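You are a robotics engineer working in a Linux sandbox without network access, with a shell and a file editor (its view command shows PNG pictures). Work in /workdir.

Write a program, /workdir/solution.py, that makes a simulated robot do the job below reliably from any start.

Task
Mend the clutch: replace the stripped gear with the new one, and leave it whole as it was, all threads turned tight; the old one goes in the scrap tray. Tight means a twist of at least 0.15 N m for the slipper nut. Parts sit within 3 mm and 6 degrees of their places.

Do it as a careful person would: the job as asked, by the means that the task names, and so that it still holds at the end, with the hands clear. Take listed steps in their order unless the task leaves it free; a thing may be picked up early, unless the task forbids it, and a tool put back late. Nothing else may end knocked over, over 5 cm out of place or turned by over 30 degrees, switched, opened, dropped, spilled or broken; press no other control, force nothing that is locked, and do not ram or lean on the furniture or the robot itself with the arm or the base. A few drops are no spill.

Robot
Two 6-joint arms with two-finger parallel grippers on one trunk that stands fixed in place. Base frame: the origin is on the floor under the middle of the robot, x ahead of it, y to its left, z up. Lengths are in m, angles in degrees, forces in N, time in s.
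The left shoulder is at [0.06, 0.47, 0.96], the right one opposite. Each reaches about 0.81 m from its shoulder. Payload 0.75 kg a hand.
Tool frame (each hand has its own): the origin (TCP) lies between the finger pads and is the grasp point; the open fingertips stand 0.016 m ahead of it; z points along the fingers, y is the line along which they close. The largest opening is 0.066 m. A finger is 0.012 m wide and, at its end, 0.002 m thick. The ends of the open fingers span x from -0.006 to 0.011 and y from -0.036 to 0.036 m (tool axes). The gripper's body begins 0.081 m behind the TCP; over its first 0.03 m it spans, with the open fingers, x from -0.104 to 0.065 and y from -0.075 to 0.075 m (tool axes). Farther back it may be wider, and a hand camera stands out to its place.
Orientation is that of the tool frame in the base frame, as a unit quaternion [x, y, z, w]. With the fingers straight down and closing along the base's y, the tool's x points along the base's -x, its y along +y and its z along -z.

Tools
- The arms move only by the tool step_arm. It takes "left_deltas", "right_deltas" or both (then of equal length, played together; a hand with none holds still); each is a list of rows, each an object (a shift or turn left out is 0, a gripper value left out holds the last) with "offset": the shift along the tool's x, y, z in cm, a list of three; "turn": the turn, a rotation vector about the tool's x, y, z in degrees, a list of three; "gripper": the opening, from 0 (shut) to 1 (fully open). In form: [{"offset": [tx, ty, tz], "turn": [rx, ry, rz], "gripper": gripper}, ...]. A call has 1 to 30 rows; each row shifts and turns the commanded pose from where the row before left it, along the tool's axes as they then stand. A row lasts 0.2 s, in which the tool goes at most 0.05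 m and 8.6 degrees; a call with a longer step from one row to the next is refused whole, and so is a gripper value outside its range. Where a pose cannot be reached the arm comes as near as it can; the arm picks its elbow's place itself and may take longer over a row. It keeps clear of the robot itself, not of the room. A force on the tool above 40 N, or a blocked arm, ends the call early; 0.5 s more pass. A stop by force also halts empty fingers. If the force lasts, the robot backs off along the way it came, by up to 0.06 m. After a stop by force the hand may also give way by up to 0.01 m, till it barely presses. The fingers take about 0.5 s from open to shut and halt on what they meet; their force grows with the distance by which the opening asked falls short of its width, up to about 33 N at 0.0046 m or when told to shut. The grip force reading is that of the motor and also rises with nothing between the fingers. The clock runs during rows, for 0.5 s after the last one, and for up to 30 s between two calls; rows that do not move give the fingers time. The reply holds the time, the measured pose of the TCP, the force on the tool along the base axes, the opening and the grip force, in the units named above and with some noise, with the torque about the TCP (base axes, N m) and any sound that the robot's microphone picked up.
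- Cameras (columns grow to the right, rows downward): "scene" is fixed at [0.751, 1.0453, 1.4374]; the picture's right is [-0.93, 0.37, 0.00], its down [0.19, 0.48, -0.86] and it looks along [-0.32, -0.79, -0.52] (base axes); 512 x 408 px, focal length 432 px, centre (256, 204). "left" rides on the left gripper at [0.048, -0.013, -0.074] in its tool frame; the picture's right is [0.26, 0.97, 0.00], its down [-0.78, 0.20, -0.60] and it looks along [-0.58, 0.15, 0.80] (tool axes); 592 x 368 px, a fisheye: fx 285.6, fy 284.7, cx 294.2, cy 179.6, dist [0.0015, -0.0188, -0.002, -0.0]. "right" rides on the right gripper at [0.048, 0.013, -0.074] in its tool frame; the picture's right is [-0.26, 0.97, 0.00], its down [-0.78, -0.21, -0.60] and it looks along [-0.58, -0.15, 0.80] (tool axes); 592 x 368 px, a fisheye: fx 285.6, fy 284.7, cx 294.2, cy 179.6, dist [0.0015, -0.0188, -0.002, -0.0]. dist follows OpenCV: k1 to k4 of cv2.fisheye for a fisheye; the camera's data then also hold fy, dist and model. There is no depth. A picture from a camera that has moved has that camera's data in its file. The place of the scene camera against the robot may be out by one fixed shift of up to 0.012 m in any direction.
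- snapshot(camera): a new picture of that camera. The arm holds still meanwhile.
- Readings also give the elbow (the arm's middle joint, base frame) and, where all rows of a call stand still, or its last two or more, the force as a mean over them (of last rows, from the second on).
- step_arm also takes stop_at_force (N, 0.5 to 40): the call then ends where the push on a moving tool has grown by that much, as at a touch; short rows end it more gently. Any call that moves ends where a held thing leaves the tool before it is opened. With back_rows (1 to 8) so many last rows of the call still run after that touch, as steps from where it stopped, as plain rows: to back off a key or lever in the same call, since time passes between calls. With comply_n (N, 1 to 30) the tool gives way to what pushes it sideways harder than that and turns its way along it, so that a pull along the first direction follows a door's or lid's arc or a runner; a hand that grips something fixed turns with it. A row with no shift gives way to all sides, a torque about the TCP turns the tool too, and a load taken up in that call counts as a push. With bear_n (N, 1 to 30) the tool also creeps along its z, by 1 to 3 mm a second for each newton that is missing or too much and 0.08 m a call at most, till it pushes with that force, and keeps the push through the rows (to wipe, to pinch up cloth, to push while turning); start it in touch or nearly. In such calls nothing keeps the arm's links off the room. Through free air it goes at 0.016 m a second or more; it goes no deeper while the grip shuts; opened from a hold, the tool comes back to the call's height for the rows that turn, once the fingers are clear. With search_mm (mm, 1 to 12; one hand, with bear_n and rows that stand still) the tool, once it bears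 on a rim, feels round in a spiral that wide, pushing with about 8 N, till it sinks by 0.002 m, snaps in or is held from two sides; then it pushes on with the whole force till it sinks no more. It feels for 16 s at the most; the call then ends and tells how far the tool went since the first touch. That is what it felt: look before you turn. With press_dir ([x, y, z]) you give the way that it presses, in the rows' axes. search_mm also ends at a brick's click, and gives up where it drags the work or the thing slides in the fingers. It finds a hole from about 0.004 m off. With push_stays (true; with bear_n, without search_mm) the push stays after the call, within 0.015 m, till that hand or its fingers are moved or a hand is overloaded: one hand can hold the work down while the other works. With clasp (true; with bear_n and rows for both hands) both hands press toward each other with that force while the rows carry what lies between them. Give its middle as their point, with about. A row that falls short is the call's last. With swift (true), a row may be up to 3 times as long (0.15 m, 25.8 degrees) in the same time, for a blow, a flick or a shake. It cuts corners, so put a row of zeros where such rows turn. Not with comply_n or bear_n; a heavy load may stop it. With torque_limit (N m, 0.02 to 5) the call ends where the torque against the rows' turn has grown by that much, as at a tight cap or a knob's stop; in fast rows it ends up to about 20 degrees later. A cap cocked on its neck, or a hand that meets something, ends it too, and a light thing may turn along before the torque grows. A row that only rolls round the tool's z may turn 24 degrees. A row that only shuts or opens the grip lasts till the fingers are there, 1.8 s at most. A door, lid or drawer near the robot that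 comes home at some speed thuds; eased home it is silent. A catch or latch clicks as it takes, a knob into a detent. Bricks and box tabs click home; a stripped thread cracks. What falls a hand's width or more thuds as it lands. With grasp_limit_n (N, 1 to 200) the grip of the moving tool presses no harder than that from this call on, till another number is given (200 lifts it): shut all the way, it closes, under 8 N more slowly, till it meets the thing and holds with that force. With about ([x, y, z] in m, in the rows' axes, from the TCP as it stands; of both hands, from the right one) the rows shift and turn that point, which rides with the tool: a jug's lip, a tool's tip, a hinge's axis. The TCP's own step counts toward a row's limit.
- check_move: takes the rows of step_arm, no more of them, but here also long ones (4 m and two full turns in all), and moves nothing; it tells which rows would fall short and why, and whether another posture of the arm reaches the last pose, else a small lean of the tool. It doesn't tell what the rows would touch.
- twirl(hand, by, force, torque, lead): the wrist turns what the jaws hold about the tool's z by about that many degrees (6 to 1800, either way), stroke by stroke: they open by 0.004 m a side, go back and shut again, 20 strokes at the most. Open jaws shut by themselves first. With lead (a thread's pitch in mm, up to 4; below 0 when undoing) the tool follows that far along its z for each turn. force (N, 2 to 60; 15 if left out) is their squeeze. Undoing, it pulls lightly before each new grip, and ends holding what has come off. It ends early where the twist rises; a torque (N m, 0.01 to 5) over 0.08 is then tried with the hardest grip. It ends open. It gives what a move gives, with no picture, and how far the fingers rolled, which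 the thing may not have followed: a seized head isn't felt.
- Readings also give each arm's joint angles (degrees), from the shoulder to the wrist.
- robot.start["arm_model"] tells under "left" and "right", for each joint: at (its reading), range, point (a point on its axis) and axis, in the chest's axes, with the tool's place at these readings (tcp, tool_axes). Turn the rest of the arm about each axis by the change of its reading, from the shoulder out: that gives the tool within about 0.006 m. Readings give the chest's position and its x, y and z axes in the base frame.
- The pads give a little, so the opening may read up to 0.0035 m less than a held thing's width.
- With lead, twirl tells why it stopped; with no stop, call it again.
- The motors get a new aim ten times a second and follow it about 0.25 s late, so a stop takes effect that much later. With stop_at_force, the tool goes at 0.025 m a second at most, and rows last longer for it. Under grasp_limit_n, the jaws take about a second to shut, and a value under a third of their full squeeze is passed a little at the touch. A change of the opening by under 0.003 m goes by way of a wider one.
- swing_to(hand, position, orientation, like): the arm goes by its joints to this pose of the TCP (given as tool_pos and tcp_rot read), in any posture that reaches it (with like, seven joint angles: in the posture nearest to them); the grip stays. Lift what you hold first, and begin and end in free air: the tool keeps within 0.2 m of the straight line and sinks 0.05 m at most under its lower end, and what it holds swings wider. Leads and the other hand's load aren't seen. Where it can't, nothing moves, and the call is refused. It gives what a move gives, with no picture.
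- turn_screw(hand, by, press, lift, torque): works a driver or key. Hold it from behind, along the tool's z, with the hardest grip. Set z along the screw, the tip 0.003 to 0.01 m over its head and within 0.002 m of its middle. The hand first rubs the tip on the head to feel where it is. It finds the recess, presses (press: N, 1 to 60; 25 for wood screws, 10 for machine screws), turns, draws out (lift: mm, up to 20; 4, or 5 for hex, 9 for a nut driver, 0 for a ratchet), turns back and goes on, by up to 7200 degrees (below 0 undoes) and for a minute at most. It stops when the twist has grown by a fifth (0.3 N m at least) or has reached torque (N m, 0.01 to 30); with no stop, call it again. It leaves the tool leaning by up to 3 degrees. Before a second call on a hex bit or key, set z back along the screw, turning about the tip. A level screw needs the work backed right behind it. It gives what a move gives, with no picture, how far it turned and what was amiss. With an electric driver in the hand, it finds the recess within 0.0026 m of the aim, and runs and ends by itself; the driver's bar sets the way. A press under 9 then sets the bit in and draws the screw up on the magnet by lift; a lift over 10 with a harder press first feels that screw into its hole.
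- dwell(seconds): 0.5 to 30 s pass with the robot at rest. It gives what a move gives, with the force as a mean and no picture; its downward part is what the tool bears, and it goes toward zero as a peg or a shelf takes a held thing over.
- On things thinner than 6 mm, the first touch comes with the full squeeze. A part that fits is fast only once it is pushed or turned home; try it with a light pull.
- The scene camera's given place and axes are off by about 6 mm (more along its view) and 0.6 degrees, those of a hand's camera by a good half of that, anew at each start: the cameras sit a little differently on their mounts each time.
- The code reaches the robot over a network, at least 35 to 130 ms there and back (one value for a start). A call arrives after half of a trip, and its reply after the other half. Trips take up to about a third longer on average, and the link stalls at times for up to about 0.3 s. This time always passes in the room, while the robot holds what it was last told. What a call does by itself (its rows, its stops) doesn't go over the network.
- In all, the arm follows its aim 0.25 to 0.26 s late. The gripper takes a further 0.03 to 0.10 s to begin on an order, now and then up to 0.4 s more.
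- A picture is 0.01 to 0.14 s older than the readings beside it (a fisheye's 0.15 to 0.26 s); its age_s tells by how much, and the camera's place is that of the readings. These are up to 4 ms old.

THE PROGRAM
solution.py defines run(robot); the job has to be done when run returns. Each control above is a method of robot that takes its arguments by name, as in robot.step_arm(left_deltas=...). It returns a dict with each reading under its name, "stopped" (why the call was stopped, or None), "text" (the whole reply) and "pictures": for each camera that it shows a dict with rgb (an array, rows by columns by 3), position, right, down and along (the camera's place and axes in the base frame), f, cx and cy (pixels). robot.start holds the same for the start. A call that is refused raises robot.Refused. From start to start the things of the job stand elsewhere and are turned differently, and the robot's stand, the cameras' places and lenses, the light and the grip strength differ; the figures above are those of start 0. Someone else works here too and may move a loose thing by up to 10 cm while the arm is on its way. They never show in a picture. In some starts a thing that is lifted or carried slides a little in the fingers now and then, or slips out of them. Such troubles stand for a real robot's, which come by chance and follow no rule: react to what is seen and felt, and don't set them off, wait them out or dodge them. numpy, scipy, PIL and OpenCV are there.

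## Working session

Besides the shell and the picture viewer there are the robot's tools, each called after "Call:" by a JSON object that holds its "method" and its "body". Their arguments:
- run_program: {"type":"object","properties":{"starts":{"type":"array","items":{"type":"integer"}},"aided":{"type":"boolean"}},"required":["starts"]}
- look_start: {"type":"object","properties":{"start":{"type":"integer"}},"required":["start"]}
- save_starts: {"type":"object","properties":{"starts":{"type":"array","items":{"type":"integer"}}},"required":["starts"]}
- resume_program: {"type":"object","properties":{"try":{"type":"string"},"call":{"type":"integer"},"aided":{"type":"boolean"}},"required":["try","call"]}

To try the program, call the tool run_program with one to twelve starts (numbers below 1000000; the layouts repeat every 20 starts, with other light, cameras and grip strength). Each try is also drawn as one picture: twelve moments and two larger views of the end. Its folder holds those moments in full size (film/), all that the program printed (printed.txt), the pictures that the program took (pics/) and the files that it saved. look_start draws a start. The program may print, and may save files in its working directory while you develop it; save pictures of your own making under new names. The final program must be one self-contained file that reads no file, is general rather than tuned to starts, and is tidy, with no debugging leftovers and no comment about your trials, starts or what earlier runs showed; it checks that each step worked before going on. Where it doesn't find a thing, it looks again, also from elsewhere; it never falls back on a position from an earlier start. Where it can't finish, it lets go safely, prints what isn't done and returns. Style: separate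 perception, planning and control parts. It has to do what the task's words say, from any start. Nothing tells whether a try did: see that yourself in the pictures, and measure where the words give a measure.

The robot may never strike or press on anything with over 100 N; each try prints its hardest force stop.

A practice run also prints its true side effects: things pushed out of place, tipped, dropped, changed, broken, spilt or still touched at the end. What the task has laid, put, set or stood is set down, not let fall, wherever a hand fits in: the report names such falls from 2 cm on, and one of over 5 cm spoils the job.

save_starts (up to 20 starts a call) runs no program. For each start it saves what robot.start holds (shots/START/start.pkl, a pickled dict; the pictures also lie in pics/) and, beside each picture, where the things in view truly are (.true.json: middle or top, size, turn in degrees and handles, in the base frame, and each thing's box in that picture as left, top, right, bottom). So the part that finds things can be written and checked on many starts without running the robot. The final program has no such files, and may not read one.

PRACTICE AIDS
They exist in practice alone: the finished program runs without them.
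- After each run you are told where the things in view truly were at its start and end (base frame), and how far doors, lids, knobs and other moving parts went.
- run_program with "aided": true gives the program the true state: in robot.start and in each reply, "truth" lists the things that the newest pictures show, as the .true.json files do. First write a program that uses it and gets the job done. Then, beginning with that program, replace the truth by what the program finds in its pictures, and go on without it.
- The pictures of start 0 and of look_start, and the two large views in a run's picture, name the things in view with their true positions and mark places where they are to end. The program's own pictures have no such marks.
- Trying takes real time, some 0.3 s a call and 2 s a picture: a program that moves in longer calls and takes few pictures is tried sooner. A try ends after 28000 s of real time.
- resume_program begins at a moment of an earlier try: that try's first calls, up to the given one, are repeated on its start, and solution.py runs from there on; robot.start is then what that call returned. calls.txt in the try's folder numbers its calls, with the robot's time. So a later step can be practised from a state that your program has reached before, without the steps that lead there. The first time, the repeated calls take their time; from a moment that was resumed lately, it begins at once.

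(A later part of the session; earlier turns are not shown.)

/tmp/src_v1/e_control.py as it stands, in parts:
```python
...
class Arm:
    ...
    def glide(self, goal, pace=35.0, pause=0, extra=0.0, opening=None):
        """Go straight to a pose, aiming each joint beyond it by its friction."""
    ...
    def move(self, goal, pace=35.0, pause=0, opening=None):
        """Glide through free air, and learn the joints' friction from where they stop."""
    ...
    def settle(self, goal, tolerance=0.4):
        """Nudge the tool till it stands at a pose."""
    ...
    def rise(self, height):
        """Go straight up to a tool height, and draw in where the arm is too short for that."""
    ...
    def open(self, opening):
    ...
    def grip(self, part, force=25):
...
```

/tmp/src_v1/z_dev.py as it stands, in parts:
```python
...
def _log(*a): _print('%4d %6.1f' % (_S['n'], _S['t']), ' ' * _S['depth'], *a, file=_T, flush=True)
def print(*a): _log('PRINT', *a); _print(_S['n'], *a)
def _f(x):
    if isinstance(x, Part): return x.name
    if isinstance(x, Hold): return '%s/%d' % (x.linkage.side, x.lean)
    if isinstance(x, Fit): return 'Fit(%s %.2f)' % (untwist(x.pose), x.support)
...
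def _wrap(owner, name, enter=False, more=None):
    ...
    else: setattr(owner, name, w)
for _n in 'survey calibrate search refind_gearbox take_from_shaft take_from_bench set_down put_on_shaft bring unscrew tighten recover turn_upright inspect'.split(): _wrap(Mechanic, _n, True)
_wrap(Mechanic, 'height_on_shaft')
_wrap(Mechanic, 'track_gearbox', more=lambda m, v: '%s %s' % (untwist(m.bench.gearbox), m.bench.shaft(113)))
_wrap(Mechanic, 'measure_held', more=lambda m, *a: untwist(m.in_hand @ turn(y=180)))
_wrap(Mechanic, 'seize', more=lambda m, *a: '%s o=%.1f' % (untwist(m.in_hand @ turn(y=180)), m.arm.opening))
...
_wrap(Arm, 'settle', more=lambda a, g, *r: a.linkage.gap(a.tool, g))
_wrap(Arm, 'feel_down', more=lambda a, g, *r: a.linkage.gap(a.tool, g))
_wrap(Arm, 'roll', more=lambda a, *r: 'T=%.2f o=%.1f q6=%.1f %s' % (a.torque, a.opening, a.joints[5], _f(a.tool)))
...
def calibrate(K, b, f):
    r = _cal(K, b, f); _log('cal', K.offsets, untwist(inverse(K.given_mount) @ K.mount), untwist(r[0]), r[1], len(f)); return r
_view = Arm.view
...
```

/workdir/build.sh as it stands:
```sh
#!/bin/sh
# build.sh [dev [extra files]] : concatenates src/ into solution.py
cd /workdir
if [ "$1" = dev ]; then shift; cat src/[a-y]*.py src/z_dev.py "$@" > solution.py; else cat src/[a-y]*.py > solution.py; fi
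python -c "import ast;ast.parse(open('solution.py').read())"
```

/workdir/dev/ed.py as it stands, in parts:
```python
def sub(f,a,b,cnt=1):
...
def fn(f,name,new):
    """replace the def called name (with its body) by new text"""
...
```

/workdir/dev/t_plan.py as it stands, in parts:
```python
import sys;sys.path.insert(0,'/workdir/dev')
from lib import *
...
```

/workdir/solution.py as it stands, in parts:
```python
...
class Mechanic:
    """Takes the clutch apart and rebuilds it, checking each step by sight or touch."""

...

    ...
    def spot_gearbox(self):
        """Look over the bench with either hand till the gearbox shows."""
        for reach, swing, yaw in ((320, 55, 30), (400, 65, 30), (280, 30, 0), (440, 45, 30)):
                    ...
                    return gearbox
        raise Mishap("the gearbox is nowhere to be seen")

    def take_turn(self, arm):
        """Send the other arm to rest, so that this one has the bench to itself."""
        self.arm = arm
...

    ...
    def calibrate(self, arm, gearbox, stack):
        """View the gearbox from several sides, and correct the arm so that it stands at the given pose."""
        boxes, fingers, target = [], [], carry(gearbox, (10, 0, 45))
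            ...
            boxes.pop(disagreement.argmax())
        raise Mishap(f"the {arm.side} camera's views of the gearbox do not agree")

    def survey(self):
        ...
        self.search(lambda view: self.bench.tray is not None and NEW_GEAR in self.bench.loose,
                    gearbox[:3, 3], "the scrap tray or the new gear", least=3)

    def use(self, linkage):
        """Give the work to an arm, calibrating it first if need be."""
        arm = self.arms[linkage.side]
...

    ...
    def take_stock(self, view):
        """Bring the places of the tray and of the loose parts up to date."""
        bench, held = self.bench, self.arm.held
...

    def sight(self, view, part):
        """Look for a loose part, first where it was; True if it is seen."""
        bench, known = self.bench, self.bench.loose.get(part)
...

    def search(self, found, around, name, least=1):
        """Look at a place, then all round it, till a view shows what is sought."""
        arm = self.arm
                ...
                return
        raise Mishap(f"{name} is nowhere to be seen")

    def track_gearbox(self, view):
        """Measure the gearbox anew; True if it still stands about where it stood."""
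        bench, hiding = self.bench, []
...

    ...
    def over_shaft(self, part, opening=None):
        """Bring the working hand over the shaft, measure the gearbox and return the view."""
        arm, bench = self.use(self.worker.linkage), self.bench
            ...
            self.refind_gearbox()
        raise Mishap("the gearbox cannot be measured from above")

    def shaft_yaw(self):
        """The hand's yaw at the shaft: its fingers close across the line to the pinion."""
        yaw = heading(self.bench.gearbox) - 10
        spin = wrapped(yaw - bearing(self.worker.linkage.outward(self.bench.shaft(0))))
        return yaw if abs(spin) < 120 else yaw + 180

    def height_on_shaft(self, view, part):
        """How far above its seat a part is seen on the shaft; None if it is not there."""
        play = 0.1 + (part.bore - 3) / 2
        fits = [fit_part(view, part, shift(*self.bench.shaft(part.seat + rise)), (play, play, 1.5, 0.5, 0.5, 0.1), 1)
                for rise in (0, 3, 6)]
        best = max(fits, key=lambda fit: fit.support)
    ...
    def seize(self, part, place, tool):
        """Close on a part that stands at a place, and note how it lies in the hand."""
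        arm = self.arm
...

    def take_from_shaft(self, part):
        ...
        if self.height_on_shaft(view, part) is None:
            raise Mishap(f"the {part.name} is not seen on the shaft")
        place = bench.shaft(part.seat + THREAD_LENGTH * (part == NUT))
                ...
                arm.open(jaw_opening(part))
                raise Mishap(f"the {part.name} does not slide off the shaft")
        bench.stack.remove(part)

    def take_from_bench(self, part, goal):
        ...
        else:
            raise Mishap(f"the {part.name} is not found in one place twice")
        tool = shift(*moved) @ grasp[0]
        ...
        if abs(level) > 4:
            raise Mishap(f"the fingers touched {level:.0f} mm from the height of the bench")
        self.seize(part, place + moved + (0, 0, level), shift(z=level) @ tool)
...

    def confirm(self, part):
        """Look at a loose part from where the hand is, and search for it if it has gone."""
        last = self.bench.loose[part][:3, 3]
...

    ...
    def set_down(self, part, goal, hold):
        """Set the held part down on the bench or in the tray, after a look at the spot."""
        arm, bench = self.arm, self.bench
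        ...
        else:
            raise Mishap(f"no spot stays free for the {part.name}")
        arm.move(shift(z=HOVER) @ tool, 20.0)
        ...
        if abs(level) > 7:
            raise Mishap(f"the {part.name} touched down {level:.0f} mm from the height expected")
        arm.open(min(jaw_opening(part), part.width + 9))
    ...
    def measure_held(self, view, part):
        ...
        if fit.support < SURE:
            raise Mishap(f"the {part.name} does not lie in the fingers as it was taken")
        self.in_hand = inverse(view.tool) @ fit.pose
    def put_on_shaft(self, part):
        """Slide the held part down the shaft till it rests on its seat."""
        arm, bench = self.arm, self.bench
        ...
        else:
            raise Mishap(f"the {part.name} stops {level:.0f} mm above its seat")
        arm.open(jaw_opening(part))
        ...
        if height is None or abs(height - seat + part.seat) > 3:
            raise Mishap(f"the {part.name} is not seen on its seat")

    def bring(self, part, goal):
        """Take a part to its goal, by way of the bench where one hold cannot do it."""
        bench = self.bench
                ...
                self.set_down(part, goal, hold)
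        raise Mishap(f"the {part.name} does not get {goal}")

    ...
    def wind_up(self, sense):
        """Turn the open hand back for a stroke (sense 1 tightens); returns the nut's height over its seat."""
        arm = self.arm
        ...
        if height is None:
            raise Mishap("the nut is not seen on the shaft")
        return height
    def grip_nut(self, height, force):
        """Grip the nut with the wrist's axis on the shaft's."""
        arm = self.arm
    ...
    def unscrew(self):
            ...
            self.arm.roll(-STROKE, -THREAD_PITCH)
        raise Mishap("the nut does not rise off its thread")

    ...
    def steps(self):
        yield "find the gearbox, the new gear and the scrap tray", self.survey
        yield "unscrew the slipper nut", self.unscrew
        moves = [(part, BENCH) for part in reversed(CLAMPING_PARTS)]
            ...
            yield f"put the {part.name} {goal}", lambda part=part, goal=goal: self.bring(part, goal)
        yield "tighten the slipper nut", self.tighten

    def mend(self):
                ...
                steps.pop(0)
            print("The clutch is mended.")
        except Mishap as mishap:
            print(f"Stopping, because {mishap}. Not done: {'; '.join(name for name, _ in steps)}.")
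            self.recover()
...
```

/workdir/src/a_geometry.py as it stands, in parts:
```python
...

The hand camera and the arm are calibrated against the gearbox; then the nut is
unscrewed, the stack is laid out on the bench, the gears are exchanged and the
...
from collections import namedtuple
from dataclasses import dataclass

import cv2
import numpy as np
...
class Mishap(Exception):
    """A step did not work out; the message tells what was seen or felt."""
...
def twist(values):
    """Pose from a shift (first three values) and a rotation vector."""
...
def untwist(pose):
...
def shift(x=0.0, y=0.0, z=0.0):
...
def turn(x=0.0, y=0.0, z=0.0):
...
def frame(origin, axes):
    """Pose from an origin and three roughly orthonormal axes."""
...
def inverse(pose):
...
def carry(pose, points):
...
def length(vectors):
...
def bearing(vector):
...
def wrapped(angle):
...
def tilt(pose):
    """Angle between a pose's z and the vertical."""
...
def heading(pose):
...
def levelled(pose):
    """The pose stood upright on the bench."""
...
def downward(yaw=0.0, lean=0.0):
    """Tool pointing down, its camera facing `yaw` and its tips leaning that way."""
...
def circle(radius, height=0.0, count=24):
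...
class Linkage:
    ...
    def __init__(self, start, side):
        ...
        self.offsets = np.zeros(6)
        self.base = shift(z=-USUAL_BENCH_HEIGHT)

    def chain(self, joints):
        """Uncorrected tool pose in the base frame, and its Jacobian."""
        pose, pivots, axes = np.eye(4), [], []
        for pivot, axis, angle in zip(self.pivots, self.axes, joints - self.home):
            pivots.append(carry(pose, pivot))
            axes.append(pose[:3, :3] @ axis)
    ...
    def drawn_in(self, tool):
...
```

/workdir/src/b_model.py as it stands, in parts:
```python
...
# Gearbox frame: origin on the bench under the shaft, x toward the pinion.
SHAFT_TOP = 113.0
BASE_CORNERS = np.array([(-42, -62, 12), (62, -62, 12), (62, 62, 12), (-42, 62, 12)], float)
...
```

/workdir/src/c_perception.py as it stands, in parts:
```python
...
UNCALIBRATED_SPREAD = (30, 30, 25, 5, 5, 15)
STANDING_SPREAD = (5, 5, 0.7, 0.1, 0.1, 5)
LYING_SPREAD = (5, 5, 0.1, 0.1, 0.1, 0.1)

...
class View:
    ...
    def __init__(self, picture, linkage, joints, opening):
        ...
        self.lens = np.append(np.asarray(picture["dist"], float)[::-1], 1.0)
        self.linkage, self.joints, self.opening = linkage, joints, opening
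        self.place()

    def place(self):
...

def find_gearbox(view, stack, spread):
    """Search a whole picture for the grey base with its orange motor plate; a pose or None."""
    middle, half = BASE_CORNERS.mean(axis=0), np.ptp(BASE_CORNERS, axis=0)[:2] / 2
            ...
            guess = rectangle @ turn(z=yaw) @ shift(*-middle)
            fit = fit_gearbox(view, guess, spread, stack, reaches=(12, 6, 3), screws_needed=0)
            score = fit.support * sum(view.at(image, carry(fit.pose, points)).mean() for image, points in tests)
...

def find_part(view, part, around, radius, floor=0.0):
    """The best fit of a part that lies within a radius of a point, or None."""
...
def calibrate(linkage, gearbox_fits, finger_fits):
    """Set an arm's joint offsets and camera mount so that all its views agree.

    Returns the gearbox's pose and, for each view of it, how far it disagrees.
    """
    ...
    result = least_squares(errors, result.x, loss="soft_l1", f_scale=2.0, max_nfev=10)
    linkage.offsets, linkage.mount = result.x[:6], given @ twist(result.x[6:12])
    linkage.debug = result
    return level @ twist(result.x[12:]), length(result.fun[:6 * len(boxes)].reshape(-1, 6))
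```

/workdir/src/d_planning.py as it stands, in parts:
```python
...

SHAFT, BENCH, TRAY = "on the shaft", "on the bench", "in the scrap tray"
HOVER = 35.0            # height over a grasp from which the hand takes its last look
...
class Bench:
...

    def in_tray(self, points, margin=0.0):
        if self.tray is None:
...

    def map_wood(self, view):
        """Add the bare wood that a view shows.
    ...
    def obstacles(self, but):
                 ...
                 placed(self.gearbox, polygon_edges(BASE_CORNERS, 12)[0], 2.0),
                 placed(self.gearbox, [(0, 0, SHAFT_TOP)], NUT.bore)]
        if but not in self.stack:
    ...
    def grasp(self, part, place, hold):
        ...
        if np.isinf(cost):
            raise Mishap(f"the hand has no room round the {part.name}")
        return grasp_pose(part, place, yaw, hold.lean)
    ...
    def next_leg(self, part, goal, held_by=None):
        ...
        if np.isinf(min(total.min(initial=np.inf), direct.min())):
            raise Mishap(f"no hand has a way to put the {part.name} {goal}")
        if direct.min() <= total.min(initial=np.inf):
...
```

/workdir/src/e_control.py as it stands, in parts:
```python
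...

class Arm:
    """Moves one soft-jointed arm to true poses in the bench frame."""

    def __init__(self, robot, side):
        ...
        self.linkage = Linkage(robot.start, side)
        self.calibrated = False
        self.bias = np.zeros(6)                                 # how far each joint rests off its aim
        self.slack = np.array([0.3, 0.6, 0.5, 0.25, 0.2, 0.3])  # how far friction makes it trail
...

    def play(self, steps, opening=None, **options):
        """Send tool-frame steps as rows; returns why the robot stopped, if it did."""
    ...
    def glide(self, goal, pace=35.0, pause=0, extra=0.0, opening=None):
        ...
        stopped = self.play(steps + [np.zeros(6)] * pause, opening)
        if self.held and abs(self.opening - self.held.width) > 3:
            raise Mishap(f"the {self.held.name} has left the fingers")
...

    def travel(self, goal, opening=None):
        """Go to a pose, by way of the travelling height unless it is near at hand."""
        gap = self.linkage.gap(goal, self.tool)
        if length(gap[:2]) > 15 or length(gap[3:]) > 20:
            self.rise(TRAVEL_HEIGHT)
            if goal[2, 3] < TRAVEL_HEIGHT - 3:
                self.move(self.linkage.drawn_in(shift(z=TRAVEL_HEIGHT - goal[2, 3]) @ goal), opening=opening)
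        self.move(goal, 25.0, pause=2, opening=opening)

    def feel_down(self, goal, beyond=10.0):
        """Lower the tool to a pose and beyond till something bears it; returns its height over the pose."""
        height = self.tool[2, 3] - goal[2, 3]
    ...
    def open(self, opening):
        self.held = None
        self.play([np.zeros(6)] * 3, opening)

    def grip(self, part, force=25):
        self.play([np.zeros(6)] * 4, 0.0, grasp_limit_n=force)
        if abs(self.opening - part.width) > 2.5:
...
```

View /tmp/m.png

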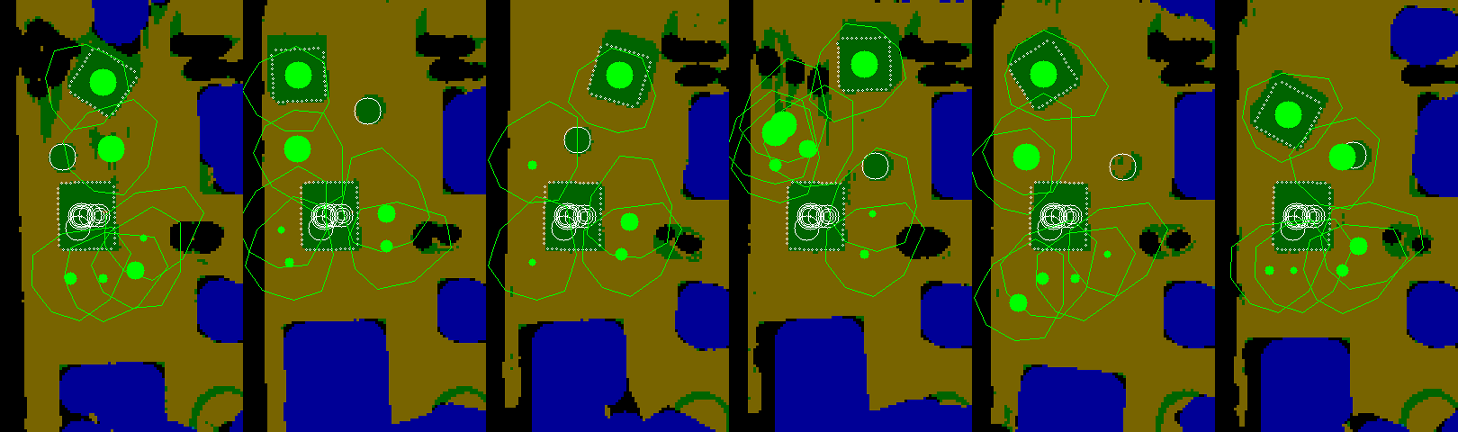

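```bash
cd /workdir && cat > src/f_task.py <<'EOF'


# ======================================================================
# The job
# ======================================================================

STROKE = 316.0          # the turn of the wrist between two grips on the nut
THREAD_PITCH = 1.0
THREAD_LENGTH = 5.8     # how far the nut rises till it is free
TIGHT = 0.23            # N m beyond the wrist's own friction; the job asks for 0.15
TRIES = 4
CALIBRATION_VIEWS = (   # distance, spin, lean, slant
    (220, 0, 10, 0), (200, -50, 0, 12), (190, -110, 0, 0), (200, 0, -12, 0),
    (200, 60, 0, -12), (190, 130, 0, 0), (230, 90, 15, 0), (230, -80, 15, 0), (190, 30, 0, 0))


def resting_height(part):
    """Where a part's underside comes to rest when it is merely slid on the shaft."""
    return part.seat + THREAD_LENGTH * (part == NUT)


class Mechanic:
    """Takes the clutch apart and rebuilds it, checking each step by sight or touch."""

    def __init__(self, robot):
        self.arms = {side: Arm(robot, side) for side in ("left", "right")}
        self.arm = self.worker = self.arms["left"]
        self.bench = None
        self.hold = None        # how the held part was taken
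        self.in_hand = None     # its pose in the tool frame

    # ---------------------------------------------------------- getting one's bearings

    def spot_gearbox(self):
        """Look over the bench with either hand till the gearbox shows."""
        for reach, swing, yaw in ((320, 55, 30), (400, 65, 30), (280, 30, 0), (440, 45, 30)):
            for arm in self.arms.values():
                shoulder = -arm.linkage.outward(np.zeros(2))
                inward = -np.sign(shoulder[1])
                self.take_turn(arm)
                arm.travel(shift(*shoulder, LOOKOUT_HEIGHT) @ turn(z=inward * swing) @ shift(x=reach)
                           @ downward(inward * (yaw - swing)), WIDEST)
                gearbox = find_gearbox(arm.view(), [OLD_GEAR, *CLAMPING_PARTS], UNCALIBRATED_SPREAD)
                if gearbox is not None:
                    return gearbox
        raise Mishap("the gearbox is nowhere to be seen")

    def take_turn(self, arm):
        """Send the other arm to rest, so that this one has the bench to itself."""
        for other in self.arms.values():
            if other is not arm:
                other.rest()
        self.arm = arm

    def calibrate(self, arm, gearbox, stack):
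        """View the gearbox from several sides, and correct the arm so that it stands at the given pose."""
        boxes, fingers, target = [], [], carry(gearbox, (10, 0, 45))
        for distance, *angles in CALIBRATION_VIEWS:
            arm.travel(viewpoint(arm.linkage, target, distance, *angles), WIDEST)
            view = arm.view()
            fingers += [fit for fit in [fit_fingers(view)] if fit.support > 0.8]
            found = find_gearbox(view, stack, UNCALIBRATED_SPREAD, like=gearbox)
            if found is not None:
                fit = fit_gearbox(view, found, 3 * np.array(UNCALIBRATED_SPREAD), stack, reaches=(3,))
                if fit.support > SURE:
                    boxes.append(fit)
                    target = carry(fit.pose, (10, 0, 45))
            if len(boxes) >= 6 and fingers:
                break
        while len(boxes) >= 3 and fingers:
            offsets, mount, seen, disagreement = calibrate(arm.linkage, boxes, fingers)
            if disagreement.max() < 10:
                gearbox = levelled(seen) if arm is self.worker else gearbox
                arm.linkage.correct(offsets, mount, gearbox @ inverse(seen))
                for fit in boxes:
                    fit.view.place()
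                return gearbox, [fit.view for fit in boxes]
            boxes.pop(disagreement.argmax())
        raise Mishap(f"the {arm.side} camera's views of the gearbox do not agree")

    def survey(self):
        for arm in self.arms.values():
            arm.rise(LOOKOUT_HEIGHT)
        gearbox = self.spot_gearbox()
        self.worker, helper = sorted(self.arms.values(), key=lambda arm: length(arm.linkage.outward(gearbox[:, 3])))
        self.take_turn(self.worker)
        gearbox, views = self.calibrate(self.worker, gearbox, [OLD_GEAR, *CLAMPING_PARTS])
        bench = self.bench = Bench(gearbox, self.worker.linkage, helper.linkage)
        for view in views:
            self.take_stock(view)
        self.search(lambda view: bench.tray is not None and NEW_GEAR in bench.loose,
                    bench.shaft(), "the scrap tray or the new gear", least=3)

    def use(self, linkage):
        """Give the work to an arm, calibrating it first if need be."""
        arm = self.arms[linkage.side]
        self.take_turn(arm)
        if not linkage.calibrated:
            self.calibrate(arm, self.bench.gearbox, self.bench.stack)
        return arm

    # ---------------------------------------------------------- keeping track

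    def look(self):
        """Take a view; a held part is measured in it, and then left out of it."""
        view, part = self.arm.view(), self.arm.held
        if part:
            fit = fit_held(view, part, self.in_hand)
            view.held = fit
            view.hide(carry(fit.pose, np.vstack([circle(part.radius + 2, z) for z in (0, part.height)])))
        return view

    def take_stock(self, view):
        """Bring the places of the tray and of the loose parts up to date."""
        bench = self.bench
        tray = find_tray(view)
        if tray is not None:
            bench.tray = tray
        for part in (OLD_GEAR, NEW_GEAR, *CLAMPING_PARTS):
            if part not in bench.stack and part != self.arm.held:
                self.sight(view, part)
        bench.map_wood(view)

    def sight(self, view, part):
        """Look for a loose part, first where it was; True if it is seen."""
        bench, known = self.bench, self.bench.loose.get(part)
        if known is None:
            ranges = [(view.eye[:2, 3], 300)]
        elif view.sees(carry(known, circle(part.radius, part.height)), discs=bench.obstacles(part)).mean() > 0.7:
            ranges = [(known[:2, 3], 12), (known[:2, 3], 130)]
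        else:
            ranges = []
        for around, radius in ranges:
            for fit in find_part(view, part, around, radius, bench.floor):
                if bench.is_vacant(part, fit.pose[:3, 3]):
                    bench.loose[part] = fit.pose
                    return True
        return False

    def search(self, found, around, name, least=1):
        """Look at a place, then all round it, till a view shows what is sought."""
        arm = self.arm
        outward = bearing(arm.linkage.outward(around))
        ring = [(0, 0), (150, -30), (130, 110), (150, 40), (250, -30), (120, -110), (120, 180), (250, 10)]
        for count, (radius, angle) in enumerate(ring, 1):
            target = carry(shift(*around[:2]) @ turn(z=outward + angle), (radius, 0, 0))
            arm.travel(self.bench.lookout(arm.linkage, target, np.clip(angle, -50, 50)), None if arm.held else WIDEST)
            view = self.look()
            self.take_stock(view)
            if count >= least and found(view):
                return
        raise Mishap(f"{name} is nowhere to be seen")

    def confirm(self, part):
        """Look at a loose part from where the hand is, and search for it if it has gone."""
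        if not self.sight(self.look(), part):
            del self.bench.loose[part]
            self.locate(part)

    def locate(self, part):
        """Find a part that has left its place or the hand: on the shaft, or round about the hand."""
        bench, around = self.bench, self.arm.tool[:3, 3]
        if length((around - bench.shaft())[:2]) < 30 and self.is_on_shaft(self.over_shaft(WIDEST), part):
            bench.stack.append(part)
        else:
            self.search(lambda view: part in bench.loose, around, f"the {part.name}")

    def track_gearbox(self, view):
        """Measure the gearbox anew; True if it still stands about where it stood."""
        bench = self.bench
        stack = [part for part in bench.stack if part != NUT]
        hiding = part_discs(NUT, shift(z=NUT.seat + 3), 3.0) if NUT in bench.stack else ()
        fit = fit_gearbox(view, levelled(bench.gearbox), TRACKING_SPREAD, stack, hiding)
        if fit.support > SURE:
            bench.gearbox = fit.pose
        return fit.support > SURE

    def refind_gearbox(self):
        def found(view):
            gearbox = find_gearbox(view, bench.stack, STANDING_SPREAD, like=bench.gearbox)
            if gearbox is not None:
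                bench.gearbox = gearbox
            return gearbox is not None

        bench = self.bench
        self.search(found, bench.shaft(), "the gearbox")

    def over_shaft(self, opening=None):
        """Bring the working hand over the shaft, measure the gearbox and return the view."""
        arm = self.use(self.worker.linkage)
        for back, height in ((10, 14), (25, 25), (0, 40)):
            arm.travel(self.bench.above_shaft(height) @ shift(x=back), opening)
            view = self.look()
            if self.track_gearbox(view):
                return view
            self.refind_gearbox()
        raise Mishap("the gearbox cannot be measured from above")

    def is_on_shaft(self, view, part):
        return fit_on_shaft(view, part, self.bench.shaft(resting_height(part))).support > SURE

    def nut_height(self, view):
        """How far above its seat the nut is seen."""
        seat = self.bench.shaft(NUT.seat)
        fit = max((fit_on_shaft(view, NUT, seat + (0, 0, rise), 1.5) for rise in (0, 3, 6)), key=lambda fit: fit.support)
        if fit.support < SURE:
            raise Mishap("the nut is not seen on the shaft")
        return fit.pose[2, 3] - seat[2]

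    # ---------------------------------------------------------- taking and putting

    def seize(self, part, place, tool, hold):
        """Close on a part that stands at a place, and note how it lies in the hand."""
        arm = self.arm
        arm.settle(tool)
        arm.grip(part)
        self.hold, self.in_hand = hold, inverse(arm.tool) @ shift(*place) @ turn(z=heading(tool) + 180)
        self.in_hand[1, 3] = 0

    def take_from_shaft(self, part, goal):
        bench = self.bench
        if not self.is_on_shaft(self.over_shaft(jaw_opening(part)), part):
            raise Mishap(f"the {part.name} is not seen on the shaft")
        arm, hold, place = self.arm, bench.next_leg(part, goal).hold, bench.shaft(resting_height(part))
        tool = bench.grasp(part, place, hold) if hold.lean else grasp_pose(part, place, bench.shaft_yaw())
        clear = shift(z=SHAFT_TOP + 12 - place[2]) @ tool
        arm.move(clear)
        arm.move(shift(z=part.discs[0][2]) @ tool, 8.0)
        self.seize(part, place, tool, hold)
        if arm.feel(clear, beyond=0.0, step=5.0) > 10:
            arm.feel(tool, beyond=0.0)
            raise Mishap(f"the {part.name} does not slide off the shaft")
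        bench.stack.remove(part)

    def take_from_bench(self, part, goal):
        """Pick up a loose part, with a last look from close by."""
        bench = self.bench
        for _ in range(TRIES):
            place = bench.loose[part][:3, 3]
            hold = bench.next_leg(part, goal).hold
            arm, tool = self.use(hold.linkage), bench.grasp(part, place, hold)
            arm.travel(shift(z=HOVER) @ tool, jaw_opening(part))
            self.confirm(part)
            moved = bench.loose[part][:3, 3] - place
            if length(moved) < 5:
                break
        else:
            raise Mishap(f"the {part.name} is not found in one place twice")
        tool = shift(*moved) @ tool
        arm.move(shift(z=part.discs[0][2] + 2) @ tool, 8.0)
        arm.settle(shift(z=4) @ tool, 1.0)
        level = arm.feel(shift(z=-part.grip_height) @ tool)
        if abs(level) > 5:
            raise Mishap(f"the fingers touched {level:.0f} mm from the height of the bench")
        self.seize(part, place + moved + (0, 0, level), shift(z=level) @ tool, hold)
        del bench.loose[part]
        arm.glide(shift(z=HOVER) @ tool, 8.0)

    def set_down(self, part, goal):
        """Set the held part down on the bench or in the tray, after a look at the spot."""
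        arm, bench = self.arm, self.bench
        for _ in range(TRIES):
            tray, spot = bench.tray, bench.next_leg(part, goal, self.hold).place
            for_tray, tool = bench.in_tray(spot), bench.grasp(part, spot, self.hold)
            arm.travel(arm.linkage.drawn_in(shift(z=TRAVEL_HEIGHT - tool[2, 3]) @ tool))
            self.take_stock(self.look())
            if for_tray and bench.tray is tray:
                self.search(lambda view, before=tray: bench.tray is not before, spot, "the scrap tray")
            moved = for_tray * (bench.tray[:2, 3] - spot[:2])
            if length(moved) < 8 if for_tray else bench.leeway(part, spot) > 0:
                break
        else:
            raise Mishap(f"no spot stays free for the {part.name}")
        tool = shift(*moved) @ tool
        arm.travel(shift(z=HOVER) @ tool)
        arm.move(shift(z=8) @ tool, 6.0)
        level = arm.feel(tool, beyond=14.0)
        if abs(level) > 10:
            raise Mishap(f"the {part.name} touched down {level:.0f} mm from the height expected")
        arm.open(min(jaw_opening(part), part.width + 9))
        bench.loose[part] = shift(*moved) @ shift(*spot)
        arm.move(shift(z=HOVER) @ tool, 8.0, pause=2)
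        self.confirm(part)

    def put_on_shaft(self, part):
        """Slide the held part down the shaft till it rests on its seat."""
        arm, bench = self.arm, self.bench
        for _ in range(2):
            view = self.over_shaft()
            if view.held.support < 0.55 or tilt(view.held.pose) > 5:
                raise Mishap(f"the {part.name} does not lie in the fingers as it was taken")
            offset = view.tool[:3, 3] - view.held.pose[:3, 3]
            tip = shift(*bench.shaft(SHAFT_TOP)) @ turn(z=heading(view.held.pose)) @ inverse(view.held.pose) @ view.tool
            arm.move(shift(z=5) @ tip, 6.0)
            arm.settle(shift(z=3) @ tip, 0.3)
            level = arm.feel(shift(z=resting_height(part) - SHAFT_TOP) @ tip)
            if level < 2.5:
                break
            arm.feel(shift(z=12) @ tip, beyond=0.0, step=5.0)
        else:
            raise Mishap(f"the {part.name} stops {level:.0f} mm above its seat")
        arm.open(jaw_opening(part))
        arm.move(shift(z=10) @ tip, 8.0)
        if not self.is_on_shaft(self.over_shaft(), part):
            raise Mishap(f"the {part.name} is not seen on its seat")
        bench.stack.append(part)

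    def bring(self, part, goal):
        """Take a part to its goal, by way of the bench where one hold cannot do it."""
        bench = self.bench
        if bench.whereabouts(part) is None:
            self.locate(part)
        for _ in range(TRIES + 1):
            if bench.whereabouts(part) == goal:
                return
            if part in bench.stack:
                self.take_from_shaft(part, goal)
            else:
                self.take_from_bench(part, goal)
            if goal == SHAFT and self.hold == bench.upright_hold:
                self.put_on_shaft(part)
            else:
                self.set_down(part, goal)
        raise Mishap(f"the {part.name} does not get {goal}")

    # ---------------------------------------------------------- the nut

    def wind_up(self, sense):
        """Turn the open hand back for a stroke (sense 1 tightens); returns the nut's height over its seat."""
        arm = self.arm
        arm.open(jaw_opening(NUT))
        spin = wrapped(heading(arm.tool) + 180 - bearing(arm.linkage.outward(self.bench.shaft())))
        arm.roll(spin - sense * STROKE / 2)
        arm.wait(1)
        view = self.look()
        if not self.track_gearbox(view):
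            raise Mishap("the gearbox is not seen where it stood")
        return self.nut_height(view)

    def grip_nut(self, height, force):
        """Grip the nut with the wrist's axis on the shaft's."""
        arm = self.arm
        place = self.bench.shaft(NUT.seat + np.clip(height, 0, THREAD_LENGTH) + 1.5 + FINGERTIP[2])
        tool = shift(*place) @ downward(heading(arm.tool) + 180)
        if arm.tool[2, 3] > tool[2, 3] + NUT.height:
            arm.move(shift(z=NUT.height + 2) @ tool, 8.0)
        arm.settle(tool)
        arm.grip(NUT, force)

    def unscrew(self):
        self.over_shaft(jaw_opening(NUT))
        seen_free = 0
        for _ in range(16):
            height = self.wind_up(-1)
            seen_free += height > THREAD_LENGTH - 0.7
            if seen_free == 2:
                return
            self.grip_nut(height, FIRM if height < 1.5 else GENTLE)
            self.arm.roll(-STROKE, -THREAD_PITCH)
        raise Mishap("the nut does not rise off its thread")

    def turn_home(self, idle):
        """Make a stroke in small steps; True once the nut resists with the full twist."""
        arm, twists, left = self.arm, [0.0, 0.0], STROKE
        while left > 0:
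            step = min(12 if twists[-1] < 0.06 else 3, left)
            arm.roll(step, step / 360 * THREAD_PITCH)
            left -= step
            twists.append(arm.torque - idle)
            if np.mean(twists[-3:]) > TIGHT:
                return True
        return False

    def tighten(self):
        self.over_shaft(jaw_opening(NUT))
        arm = self.arm
        idle = arm.idle_torque()
        for _ in range(16):
            height = self.wind_up(1)
            self.grip_nut(height, FIRM if height < 2 else GENTLE)
            if height >= 2:
                arm.roll(STROKE, 2 * THREAD_PITCH)
            elif self.turn_home(idle):
                arm.open(jaw_opening(NUT))
                return
        raise Mishap("the nut does not come tight on its seat")

    # ---------------------------------------------------------- the whole

    def empty_hand(self):
        """Let go of what a failed step has left in the hand, without dropping it."""
        arm, part = self.arm, self.arm.held
        if part:
            arm.wait()
            if part in self.bench.stack or arm.has_lost():
                arm.open(jaw_opening(part))
            else:
                self.set_down(part, BENCH)

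    def steps(self):
        yield "find the gearbox, the new gear and the scrap tray", self.survey
        yield "unscrew the slipper nut", self.unscrew
        moves = [(part, BENCH) for part in reversed(CLAMPING_PARTS)]
        moves += [(OLD_GEAR, TRAY)] + [(part, SHAFT) for part in (NEW_GEAR, *CLAMPING_PARTS)]
        for part, goal in moves:
            yield f"put the {part.name} {goal}", partial(self.bring, part, goal)
        yield "tighten the slipper nut", self.tighten

    def attempt(self, step):
        """Carry out a step, anew after each mishap; True if it worked."""
        for _ in range(TRIES):
            try:
                self.empty_hand()
                step()
                return True
            except Mishap as mishap:
                print(f"Setback: {mishap}.")
        return False

    def mend(self):
        steps = list(self.steps())
        while steps and self.attempt(steps[0][1]):
            steps.pop(0)
        self.attempt(self.arm.rest)
        print(f"Not done: {'; '.join(name for name, _ in steps)}." if steps else "The clutch is mended.")


def run(robot):
    Mechanic(robot).mend()
EOF
python - <<'EOF'
import sys;sys.path.insert(0,'/workdir/dev')
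from ed import *
sub('f','            offset = view.tool[:3, 3] - view.held.pose[:3, 3]\n','')
sub('a','from dataclasses import dataclass\n','from dataclasses import dataclass\nfrom functools import partial\n')
sub('a','''        self.base = shift(z=-USUAL_BENCH_HEIGHT)
''','''        self.base = shift(z=-USUAL_BENCH_HEIGHT)
        self.calibrated = False

    def correct(self, offsets, mount, displacement):
        self.offsets, self.mount, self.base = offsets, mount, displacement @ self.base
        self.calibrated = True
''')
sub('c','STANDING_SPREAD = (5, 5, 0.7, 0.1, 0.1, 5)\n','STANDING_SPREAD = (10, 10, 0.7, 0.1, 0.1, 10)\nTRACKING_SPREAD = (1, 1, 0.5, 0.1, 0.1, 2)\n')
sub('c','''        self.linkage, self.joints, self.opening = linkage, joints, opening
''','''        self.linkage, self.joints, self.opening = linkage, joints, opening
        self.held = None    # the fit of the part in the fingers
''')
sub('c','''def find_gearbox(view, stack, spread):
    """Search a whole picture for the grey base with its orange motor plate; a pose or None."""''','''def find_gearbox(view, stack, spread, like=None):
    """Search a picture for the grey base with its orange motor plate, turned about `like`; a pose or None."""''')
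sub('c','''            fit = fit_gearbox(view, guess, spread''','''            if like is not None and abs(wrapped(heading(guess) - heading(like))) > 45:
                continue
            fit = fit_gearbox(view, guess, spread''')
fn('c','find_part','''
def find_part(view, part, around, radius, floor):
    """Fits, the best first, of a part that lies within a radius of a point; `floor` gives the height there."""
    fits = [fit_part(view, part, shift(*spot, floor(spot)), LYING_SPREAD, 4 + floor(spot) / 2)
            for spot in part_candidates(view, part, around, radius)]
    return sorted((fit for fit in fits if fit.support > SURE), key=lambda fit: -fit.support)


def fit_on_shaft(view, part, place, rise=0.2):
    """Fit a part whose underside is at a place on the shaft, give or take `rise`."""
    play = 0.1 + (part.bore - SHAFT_RADIUS) / 2
    return fit_part(view, part, shift(*place), (play, play, rise, 0.5, 0.5, 0.1), 1)


def fit_held(view, part, in_hand):
    """Fit the part in the fingers, which was taken at a pose in the tool frame."""
    return fit_part(view, part, view.tool @ in_hand, (2, 0.3, 0.3, 0.5, 1.0, 0.1), 3)
''')
sub('c','''    """Set an arm's joint offsets and camera mount so that all its views agree.

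    Returns the gearbox's pose and, for each view of it, how far it disagrees.''','''    """Find the joint offsets and the camera mount with which all views of an arm agree.

    Also returns the gearbox's pose and, for each view of it, how far it disagrees.''')
sub('c','''    linkage.offsets, linkage.mount = result.x[:6], given @ twist(result.x[6:12])
    linkage.debug = result
    return level @ twist(result.x[12:]), length(result.fun[:6 * len(boxes)].reshape(-1, 6))''','''    disagreement = length(result.fun[:6 * len(boxes)].reshape(-1, 6))
    return result.x[:6], given @ twist(result.x[6:12]), level @ twist(result.x[12:]), disagreement''')
sub('b','SHAFT_TOP = 113.0','SHAFT_TOP, SHAFT_RADIUS = 113.0, 3.0')
sub('d','SHAFT_TOP)], NUT.bore)','SHAFT_TOP)], RETAINER.radius)')
sub('d','''    def in_tray(self''','''    def shaft_yaw(self):
        """The upright hand's yaw at the shaft: its fingers close across the line to the pinion."""
        yaw = heading(self.gearbox) - 10
        spin = wrapped(yaw - bearing(self.upright_hold.linkage.outward(self.shaft())))
        return yaw if abs(spin) < 120 else yaw + 180

    def above_shaft(self, height):
        """Tool pose with the fingertips at a height over the shaft's tip."""
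        return shift(*self.shaft(SHAFT_TOP + height)) @ downward(self.shaft_yaw()) @ shift(*-FINGERTIP)

    def in_tray(self''')
sub('d','''    def map_wood(self''','''    def is_vacant(self, part, place):
        """Whether a part can be at a place without being in another one."""
        return all(length((place - pose[:3, 3])[:2]) > max(part.radius, other.radius)
                   for other, pose in self.loose.items() if other != part)

    def map_wood(self''')
sub('f','((10, 14), (25, 25), (0, 40))','((10, 16), (25, 25), (0, 40))')
sub('e','        self.calibrated = False\n','')
sub('e','''

class Arm:''','''
GENTLE, FIRM = 25, 200  # limits of the grip force; FIRM is all that the hand has


class Arm:''')
sub('e','if self.held and abs(self.opening - self.held.width) > 3:','if self.has_lost():')
sub('e','''    def play(self''','''    def has_lost(self):
        """Whether the fingers no longer stand at the width of the part that they took."""
        return self.held is not None and abs(self.opening - self.held.width) > 3

    def play(self''')
fn('e','feel_down','''
    def rest(self):
        pose = resting_pose(self.linkage)
        if length(self.tool[:3, 3] - pose[:3, 3]) > 50:
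            self.travel(pose)

    def feel(self, goal, beyond=10.0, step=2.5):
        """Go up or down to a pose, and beyond, till something resists; returns how far short of it."""
        sense = np.sign(self.tool[2, 3] - goal[2, 3])
        short = sense * (self.tool[2, 3] - goal[2, 3])
        for aim in np.arange(short - step, -beyond - step, -step):
            self.glide(shift(z=sense * aim) @ goal, 3.0)
            before, short = short, sense * (self.tool[2, 3] - goal[2, 3])
            if short - aim > 1.8 * step and before - short < 0.3 * step:
                self.glide(shift(z=sense * short) @ goal, 5.0)
                break
        return short
''')
fn('e','travel','''
    def travel(self, goal, opening=None):
        """Go to a pose; unless it is near at hand, rise first, cross over and come down on it."""
        gap = self.linkage.gap(goal, self.tool)
        if length(gap[:2]) > 15 or length(gap[3:]) > 20:
            height = max(TRAVEL_HEIGHT, goal[2, 3] - 25, self.tool[2, 3] - 25)
            self.rise(height)
            if goal[2, 3] < height - 3:
                self.move(self.linkage.drawn_in(shift(z=height - goal[2, 3]) @ goal), opening=opening)
        self.move(goal, 25.0, pause=2, opening=opening)
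''')
fn('e','roll','''
    def roll(self, angle, sink=0.0):
        """Roll about the tool's z, clockwise as seen from above."""
        count = int(abs(angle) / 22) + 1
        self.play([np.array([0, 0, sink, 0, 0, angle]) / count] * count)

    def idle_torque(self):
        """What the wrist's torque reads while the empty hand rolls clockwise."""
        readings = []
        for _ in range(8):
            self.roll(6)
            readings.append(self.torque)
        return np.median(readings)

    def wait(self, rows=3, opening=None, **options):
        self.play([np.zeros(6)] * rows, opening, **options)
''')
sub('e','self.play([np.zeros(6)] * 3, opening)','self.wait(3, opening)')
sub('e','force=25):\n        self.play([np.zeros(6)] * 4, 0.0,','force=GENTLE):\n        self.wait(4, 0.0,')
sub('z',"tighten recover turn_upright","tighten locate turn_upright")
sub('z',"_wrap(Mechanic, 'height_on_shaft')","_wrap(Mechanic, 'nut_height'); _wrap(Arm, 'idle_torque'); _wrap(Mechanic, 'is_on_shaft', more=lambda m, v, p: '%s %s' % (v.debug[2], untwist(inverse(m.bench.gearbox) @ v.debug[1])[:3]))")
sub('z',"_wrap(Mechanic, 'measure_held', more=lambda m, *a: untwist(m.in_hand @ turn(y=180)))","""_held = fit_held
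def fit_held(v, p, ih):
    f = _held(v, p, ih); _log('held v%d' % v.index, untwist(inverse(v.tool @ ih) @ f.pose)[:5], '%.2f o=%.1f' % (f.support, v.opening)); return f""")
sub('z',"'feel_down'","'feel'")
sub('z',"_log('cal', K.offsets, untwist(inverse(K.given_mount) @ K.mount), untwist(r[0]), r[1], len(f))","_log('cal', r[0], untwist(inverse(K.given_mount) @ r[1])[:3], untwist(r[2]), r[3], len(f))")
sub('z',"if isinstance(x, Hold)","if isinstance(x, Hold)")
EOF
./build.sh dev && python -c "import solution"
```

```text
(no output)
```

Call:
{"method": "run_program", "body": {"starts": [0,5,17], "aided": true}}

```text
start 0: the program ran to its end; ended at 927 s after 815 calls; force stops 0; side effects: none; picture: runs/015_start0/film.png
truly, at the start (base frame, m): new gear middle [0.405, -0.009, 0.854], turned 28.0 degrees; pressure plate middle [0.318, 0.16, 0.925], turned -90.0 degrees; slipper spring middle [0.318, 0.16, 0.938], turned -90.0 degrees; slipper nut middle [0.318, 0.16, 0.958], turned -90.0 degrees; stripped gear middle [0.318, 0.16, 0.915], turned -90.0 degrees; scrap tray top [0.288, -0.122, 0.854], turned -76.0 degrees; steering wheel middle [0.516, 0.306, 1.002], turned to 0.0 degrees (shut 0.0, open 35.0); steering trim knob middle [0.557, 0.318, 1.043], turned to -0.0 degrees (shut -90.0, open 90.0); transmitter power switch middle [0.557, 0.367, 1.042], slid to 0.0 (shut 0.0, open 0.008); radio transmitter middle [0.56, 0.332, 0.966], turned -90.0 degrees; throttle trigger middle [0.56, 0.359, 0.951], turned to -0.0 degrees (shut 0.0, open 24.0); gearbox middle [0.328, 0.16, 0.906], turned -90.0 degrees; yellow-ringed spare front wheel middle [0.51, 0.2, 0.867], turned -90.0 degrees; clutch leaflet middle [0.335, 0.569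, 0.983], turned -92.0 degrees; truing lever middle [0.576, 0.053, 1.005], turned to -0.0 degrees (shut 0.0, open 28.0); truer arbor middle [0.583, 0.03, 0.92], turned to -0.0 degrees (shut 0.0, open 360.0)
truly, at the end (base frame, m): new gear middle [0.318, 0.161, 0.915], turned 66.0 degrees; pressure plate middle [0.318, 0.16, 0.925], turned -91.0 degrees; slipper spring middle [0.317, 0.161, 0.938], turned -35.0 degrees; slipper nut middle [0.318, 0.16, 0.958], turned -57.0 degrees; stripped gear middle [0.291, -0.124, 0.858], turned -116.0 degrees; scrap tray top [0.288, -0.122, 0.854], turned -76.0 degrees; steering wheel middle [0.516, 0.306, 1.002], turned to 0.0 degrees (shut 0.0, open 35.0); transmitter power switch middle [0.557, 0.367, 1.042], slid to 0.0 (shut 0.0, open 0.008); steering trim knob middle [0.557, 0.318, 1.043], turned to -0.0 degrees (shut -90.0, open 90.0); clutch leaflet middle [0.335, 0.569, 0.983], turned -92.0 degrees; gearbox middle [0.328, 0.16, 0.906], turned -90.0 degrees; radio transmitter middle [0.56, 0.332, 0.966], turned -90.0 degrees; throttle trigger middle [0.56, 0.359, 0.951], turned to -0.0 degrees (shut 0.0, open 24.0); scrap tray middle [0.288, -0.122, 0.86], turned -76.0 degrees; yellow-ringed spare front wheel middle [0.51, 0.2, 0.867], turned -90.0 degrees
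truly, parts that move: steering wheel turns from 0 (shut) to 35 (open) degrees: 0 at the start, 0 to 0 on the way, 0 at the end; steering trim knob turns from -90 (shut) to 90 (open) degrees: -0 at the start, -0 to -0 on the way, -0 at the end; transmitter power switch slides from 0 (shut) to 8 (open) mm: 0 at the start, 0 to 0 on the way, 0 at the end; throttle trigger turns from 0 (shut) to 24 (open) degrees: -0 at the start, -0 to -0 on the way, -0 at the end; truing lever turns from 0 (shut) to 28 (open) degrees: -0 at the start, -0 to -0 on the way, -0 at the end; truer arbor turns from 0 (shut) to 360 (open) degrees: -0 at the start, -0 to -0 on the way, -0 at the end; truer switch slides from 0 (shut) to 12 (open) mm: 0 at the start, 0 to 0 on the way, 0 at the end
815 The clutch is mended.

start 5: the program ran to its end; ended at 902 s after 763 calls; force stops 0; side effects: none; picture: runs/015_start5/film.png
truly, at the start (base frame, m): new gear middle [0.391, 0.044, 0.854], turned 175.0 degrees; pressure plate middle [0.318, 0.16, 0.925], turned -90.0 degrees; slipper spring middle [0.318, 0.16, 0.938], turned -90.0 degrees; spring retainer middle [0.318, 0.16, 0.949], turned -90.0 degrees; slipper nut middle [0.318, 0.16, 0.958], turned -90.0 degrees; stripped gear middle [0.318, 0.16, 0.915], turned -90.0 degrees; scrap tray top [0.286, -0.135, 0.854], turned -112.0 degrees; steering wheel middle [0.516, 0.306, 1.002], turned to 0.0 degrees (shut 0.0, open 35.0); steering trim knob middle [0.557, 0.318, 1.043], turned to -0.0 degrees (shut -90.0, open 90.0); gearbox middle [0.328, 0.16, 0.906], turned -90.0 degrees; scrap tray middle [0.286, -0.135, 0.86], turned -112.0 degrees; transmitter power switch middle [0.557, 0.367, 1.042],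 slid to 0.0 (shut 0.0, open 0.008); radio transmitter middle [0.56, 0.332, 0.966], turned -90.0 degrees; throttle trigger middle [0.56, 0.359, 0.951], turned to -0.0 degrees (shut 0.0, open 24.0); yellow-ringed spare front wheel middle [0.51, 0.2, 0.867], turned -90.0 degrees; truing lever middle [0.576, 0.053, 1.005], turned to -0.0 degrees (shut 0.0, open 28.0)
truly, at the end (base frame, m): new gear middle [0.316, 0.16, 0.915], turned -147.0 degrees; pressure plate middle [0.316, 0.159, 0.925], turned -92.0 degrees; slipper spring middle [0.316, 0.16, 0.938], turned -96.0 degrees; slipper nut middle [0.317, 0.16, 0.958], turned -103.0 degrees; stripped gear middle [0.287, -0.134, 0.858], turned -150.0 degrees; scrap tray top [0.286, -0.135, 0.854], turned -112.0 degrees; steering wheel middle [0.516, 0.306, 1.002], turned to 0.0 degrees (shut 0.0, open 35.0); steering trim knob middle [0.557, 0.318, 1.043], turned to -0.0 degrees (shut -90.0, open 90.0); clutch leaflet middle [0.339, 0.606, 0.983], turned -85.0 degrees; gearbox middle [0.327, 0.16, 0.906], turned -91.0 degrees; radio transmitter middle [0.56, 0.332, 0.966], turned -90.0 degrees; throttle trigger middle [0.56, 0.359, 0.951], turned to -0.0 degrees (shut 0.0, open 24.0); scrap tray middle [0.286, -0.135, 0.86], turned -112.0 degrees; yellow-ringed spare front wheel middle [0.51, 0.2, 0.867], turned -90.0 degrees
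truly, parts that move: steering wheel turns from 0 (shut) to 35 (open) degrees: 0 at the start, 0 to 0 on the way, 0 at the end; steering trim knob turns from -90 (shut) to 90 (open) degrees: -0 at the start, -0 to -0 on the way, -0 at the end; transmitter power switch slides from 0 (shut) to 8 (open) mm: 0 at the start, 0 to 0 on the way, 0 at the end; throttle trigger turns from 0 (shut) to 24 (open) degrees: -0 at the start, -0 to -0 on the way, -0 at the end; truing lever turns from 0 (shut) to 28 (open) degrees: -0 at the start, -0 to -0 on the way, -0 at the end; truer arbor turns from 0 (shut) to 360 (open) degrees: -0 at the start, -0 to -0 on the way, -0 at the end; truer switch slides from 0 (shut) to 12 (open) mm: 0 at the start, 0 to 0 on the way, 0 at the end
763 The clutch is mended.

start 17: the program ran to its end; ended at 984 s after 812 calls; force stops 0; side effects: none; picture: runs/015_start17/film.png
truly, at the start (base frame, m): new gear middle [0.348, -0.034, 0.854], turned -29.0 degrees; pressure plate middle [0.368, 0.11, 0.925], turned -90.0 degrees; slipper spring middle [0.368, 0.11, 0.938], turned -90.0 degrees; spring retainer middle [0.368, 0.11, 0.949], turned -90.0 degrees; slipper nut middle [0.368, 0.11, 0.958], turned -90.0 degrees; stripped gear middle [0.368, 0.11, 0.915], turned -90.0 degrees; scrap tray top [0.367, -0.199, 0.854], turned -81.0 degrees; steering wheel middle [0.566, 0.256, 1.002], turned to 0.0 degrees (shut 0.0, open 35.0); gearbox middle [0.378, 0.11, 0.906], turned -90.0 degrees; steering trim knob middle [0.607, 0.268, 1.043], turned to -0.0 degrees (shut -90.0, open 90.0); transmitter power switch middle [0.607, 0.317, 1.042], slid to 0.0 (shut 0.0, open 0.008); scrap tray middle [0.367,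 -0.199, 0.86], turned -81.0 degrees; radio transmitter middle [0.61, 0.282, 0.966], turned -90.0 degrees; throttle trigger middle [0.61, 0.309, 0.951], turned to -0.0 degrees (shut 0.0, open 24.0); yellow-ringed spare front wheel middle [0.56, 0.15, 0.867], turned -90.0 degrees; clutch leaflet middle [0.369, 0.573, 0.983], turned -88.0 degrees
truly, at the end (base frame, m): new gear middle [0.367, 0.111, 0.915], turned 20.0 degrees; pressure plate middle [0.367, 0.111, 0.925], turned -93.0 degrees; slipper spring middle [0.367, 0.111, 0.938], turned -92.0 degrees; slipper nut middle [0.367, 0.111, 0.958], turned -59.0 degrees; stripped gear middle [0.364, -0.2, 0.858], turned -103.0 degrees; scrap tray top [0.368, -0.199, 0.854], turned -81.0 degrees; clutch leaflet middle [0.369, 0.573, 0.983], turned -88.0 degrees; steering wheel middle [0.566, 0.256, 1.002], turned to 0.0 degrees (shut 0.0, open 35.0); scrap tray middle [0.368, -0.199, 0.86], turned -81.0 degrees; steering trim knob middle [0.607, 0.268, 1.043], turned to -0.0 degrees (shut -90.0, open 90.0); gearbox middle [0.377, 0.11, 0.906], turned -91.0 degrees; throttle trigger middle [0.61, 0.309, 0.951], turned to -0.0 degrees (shut 0.0, open 24.0); radio transmitter middle [0.61, 0.282, 0.966], turned -90.0 degrees
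truly, parts that move: steering wheel turns from 0 (shut) to 35 (open) degrees: 0 at the start, 0 to 0 on the way, 0 at the end; steering trim knob turns from -90 (shut) to 90 (open) degrees: -0 at the start, -0 to -0 on the way, -0 at the end; transmitter power switch slides from 0 (shut) to 8 (open) mm: 0 at the start, 0 to 0 on the way, 0 at the end; throttle trigger turns from 0 (shut) to 24 (open) degrees: -0 at the start, -0 to -0 on the way, -0 at the end; truing lever turns from 0 (shut) to 28 (open) degrees: -0 at the start, -0 to -0 on the way, -0 at the end; truer arbor turns from 0 (shut) to 360 (open) degrees: -0 at the start, -0 to -0 on the way, -0 at the end; truer switch slides from 0 (shut) to 12 (open) mm: 0 at the start, 0 to 0 on the way, 0 at the end
812 The clutch is mended.
```

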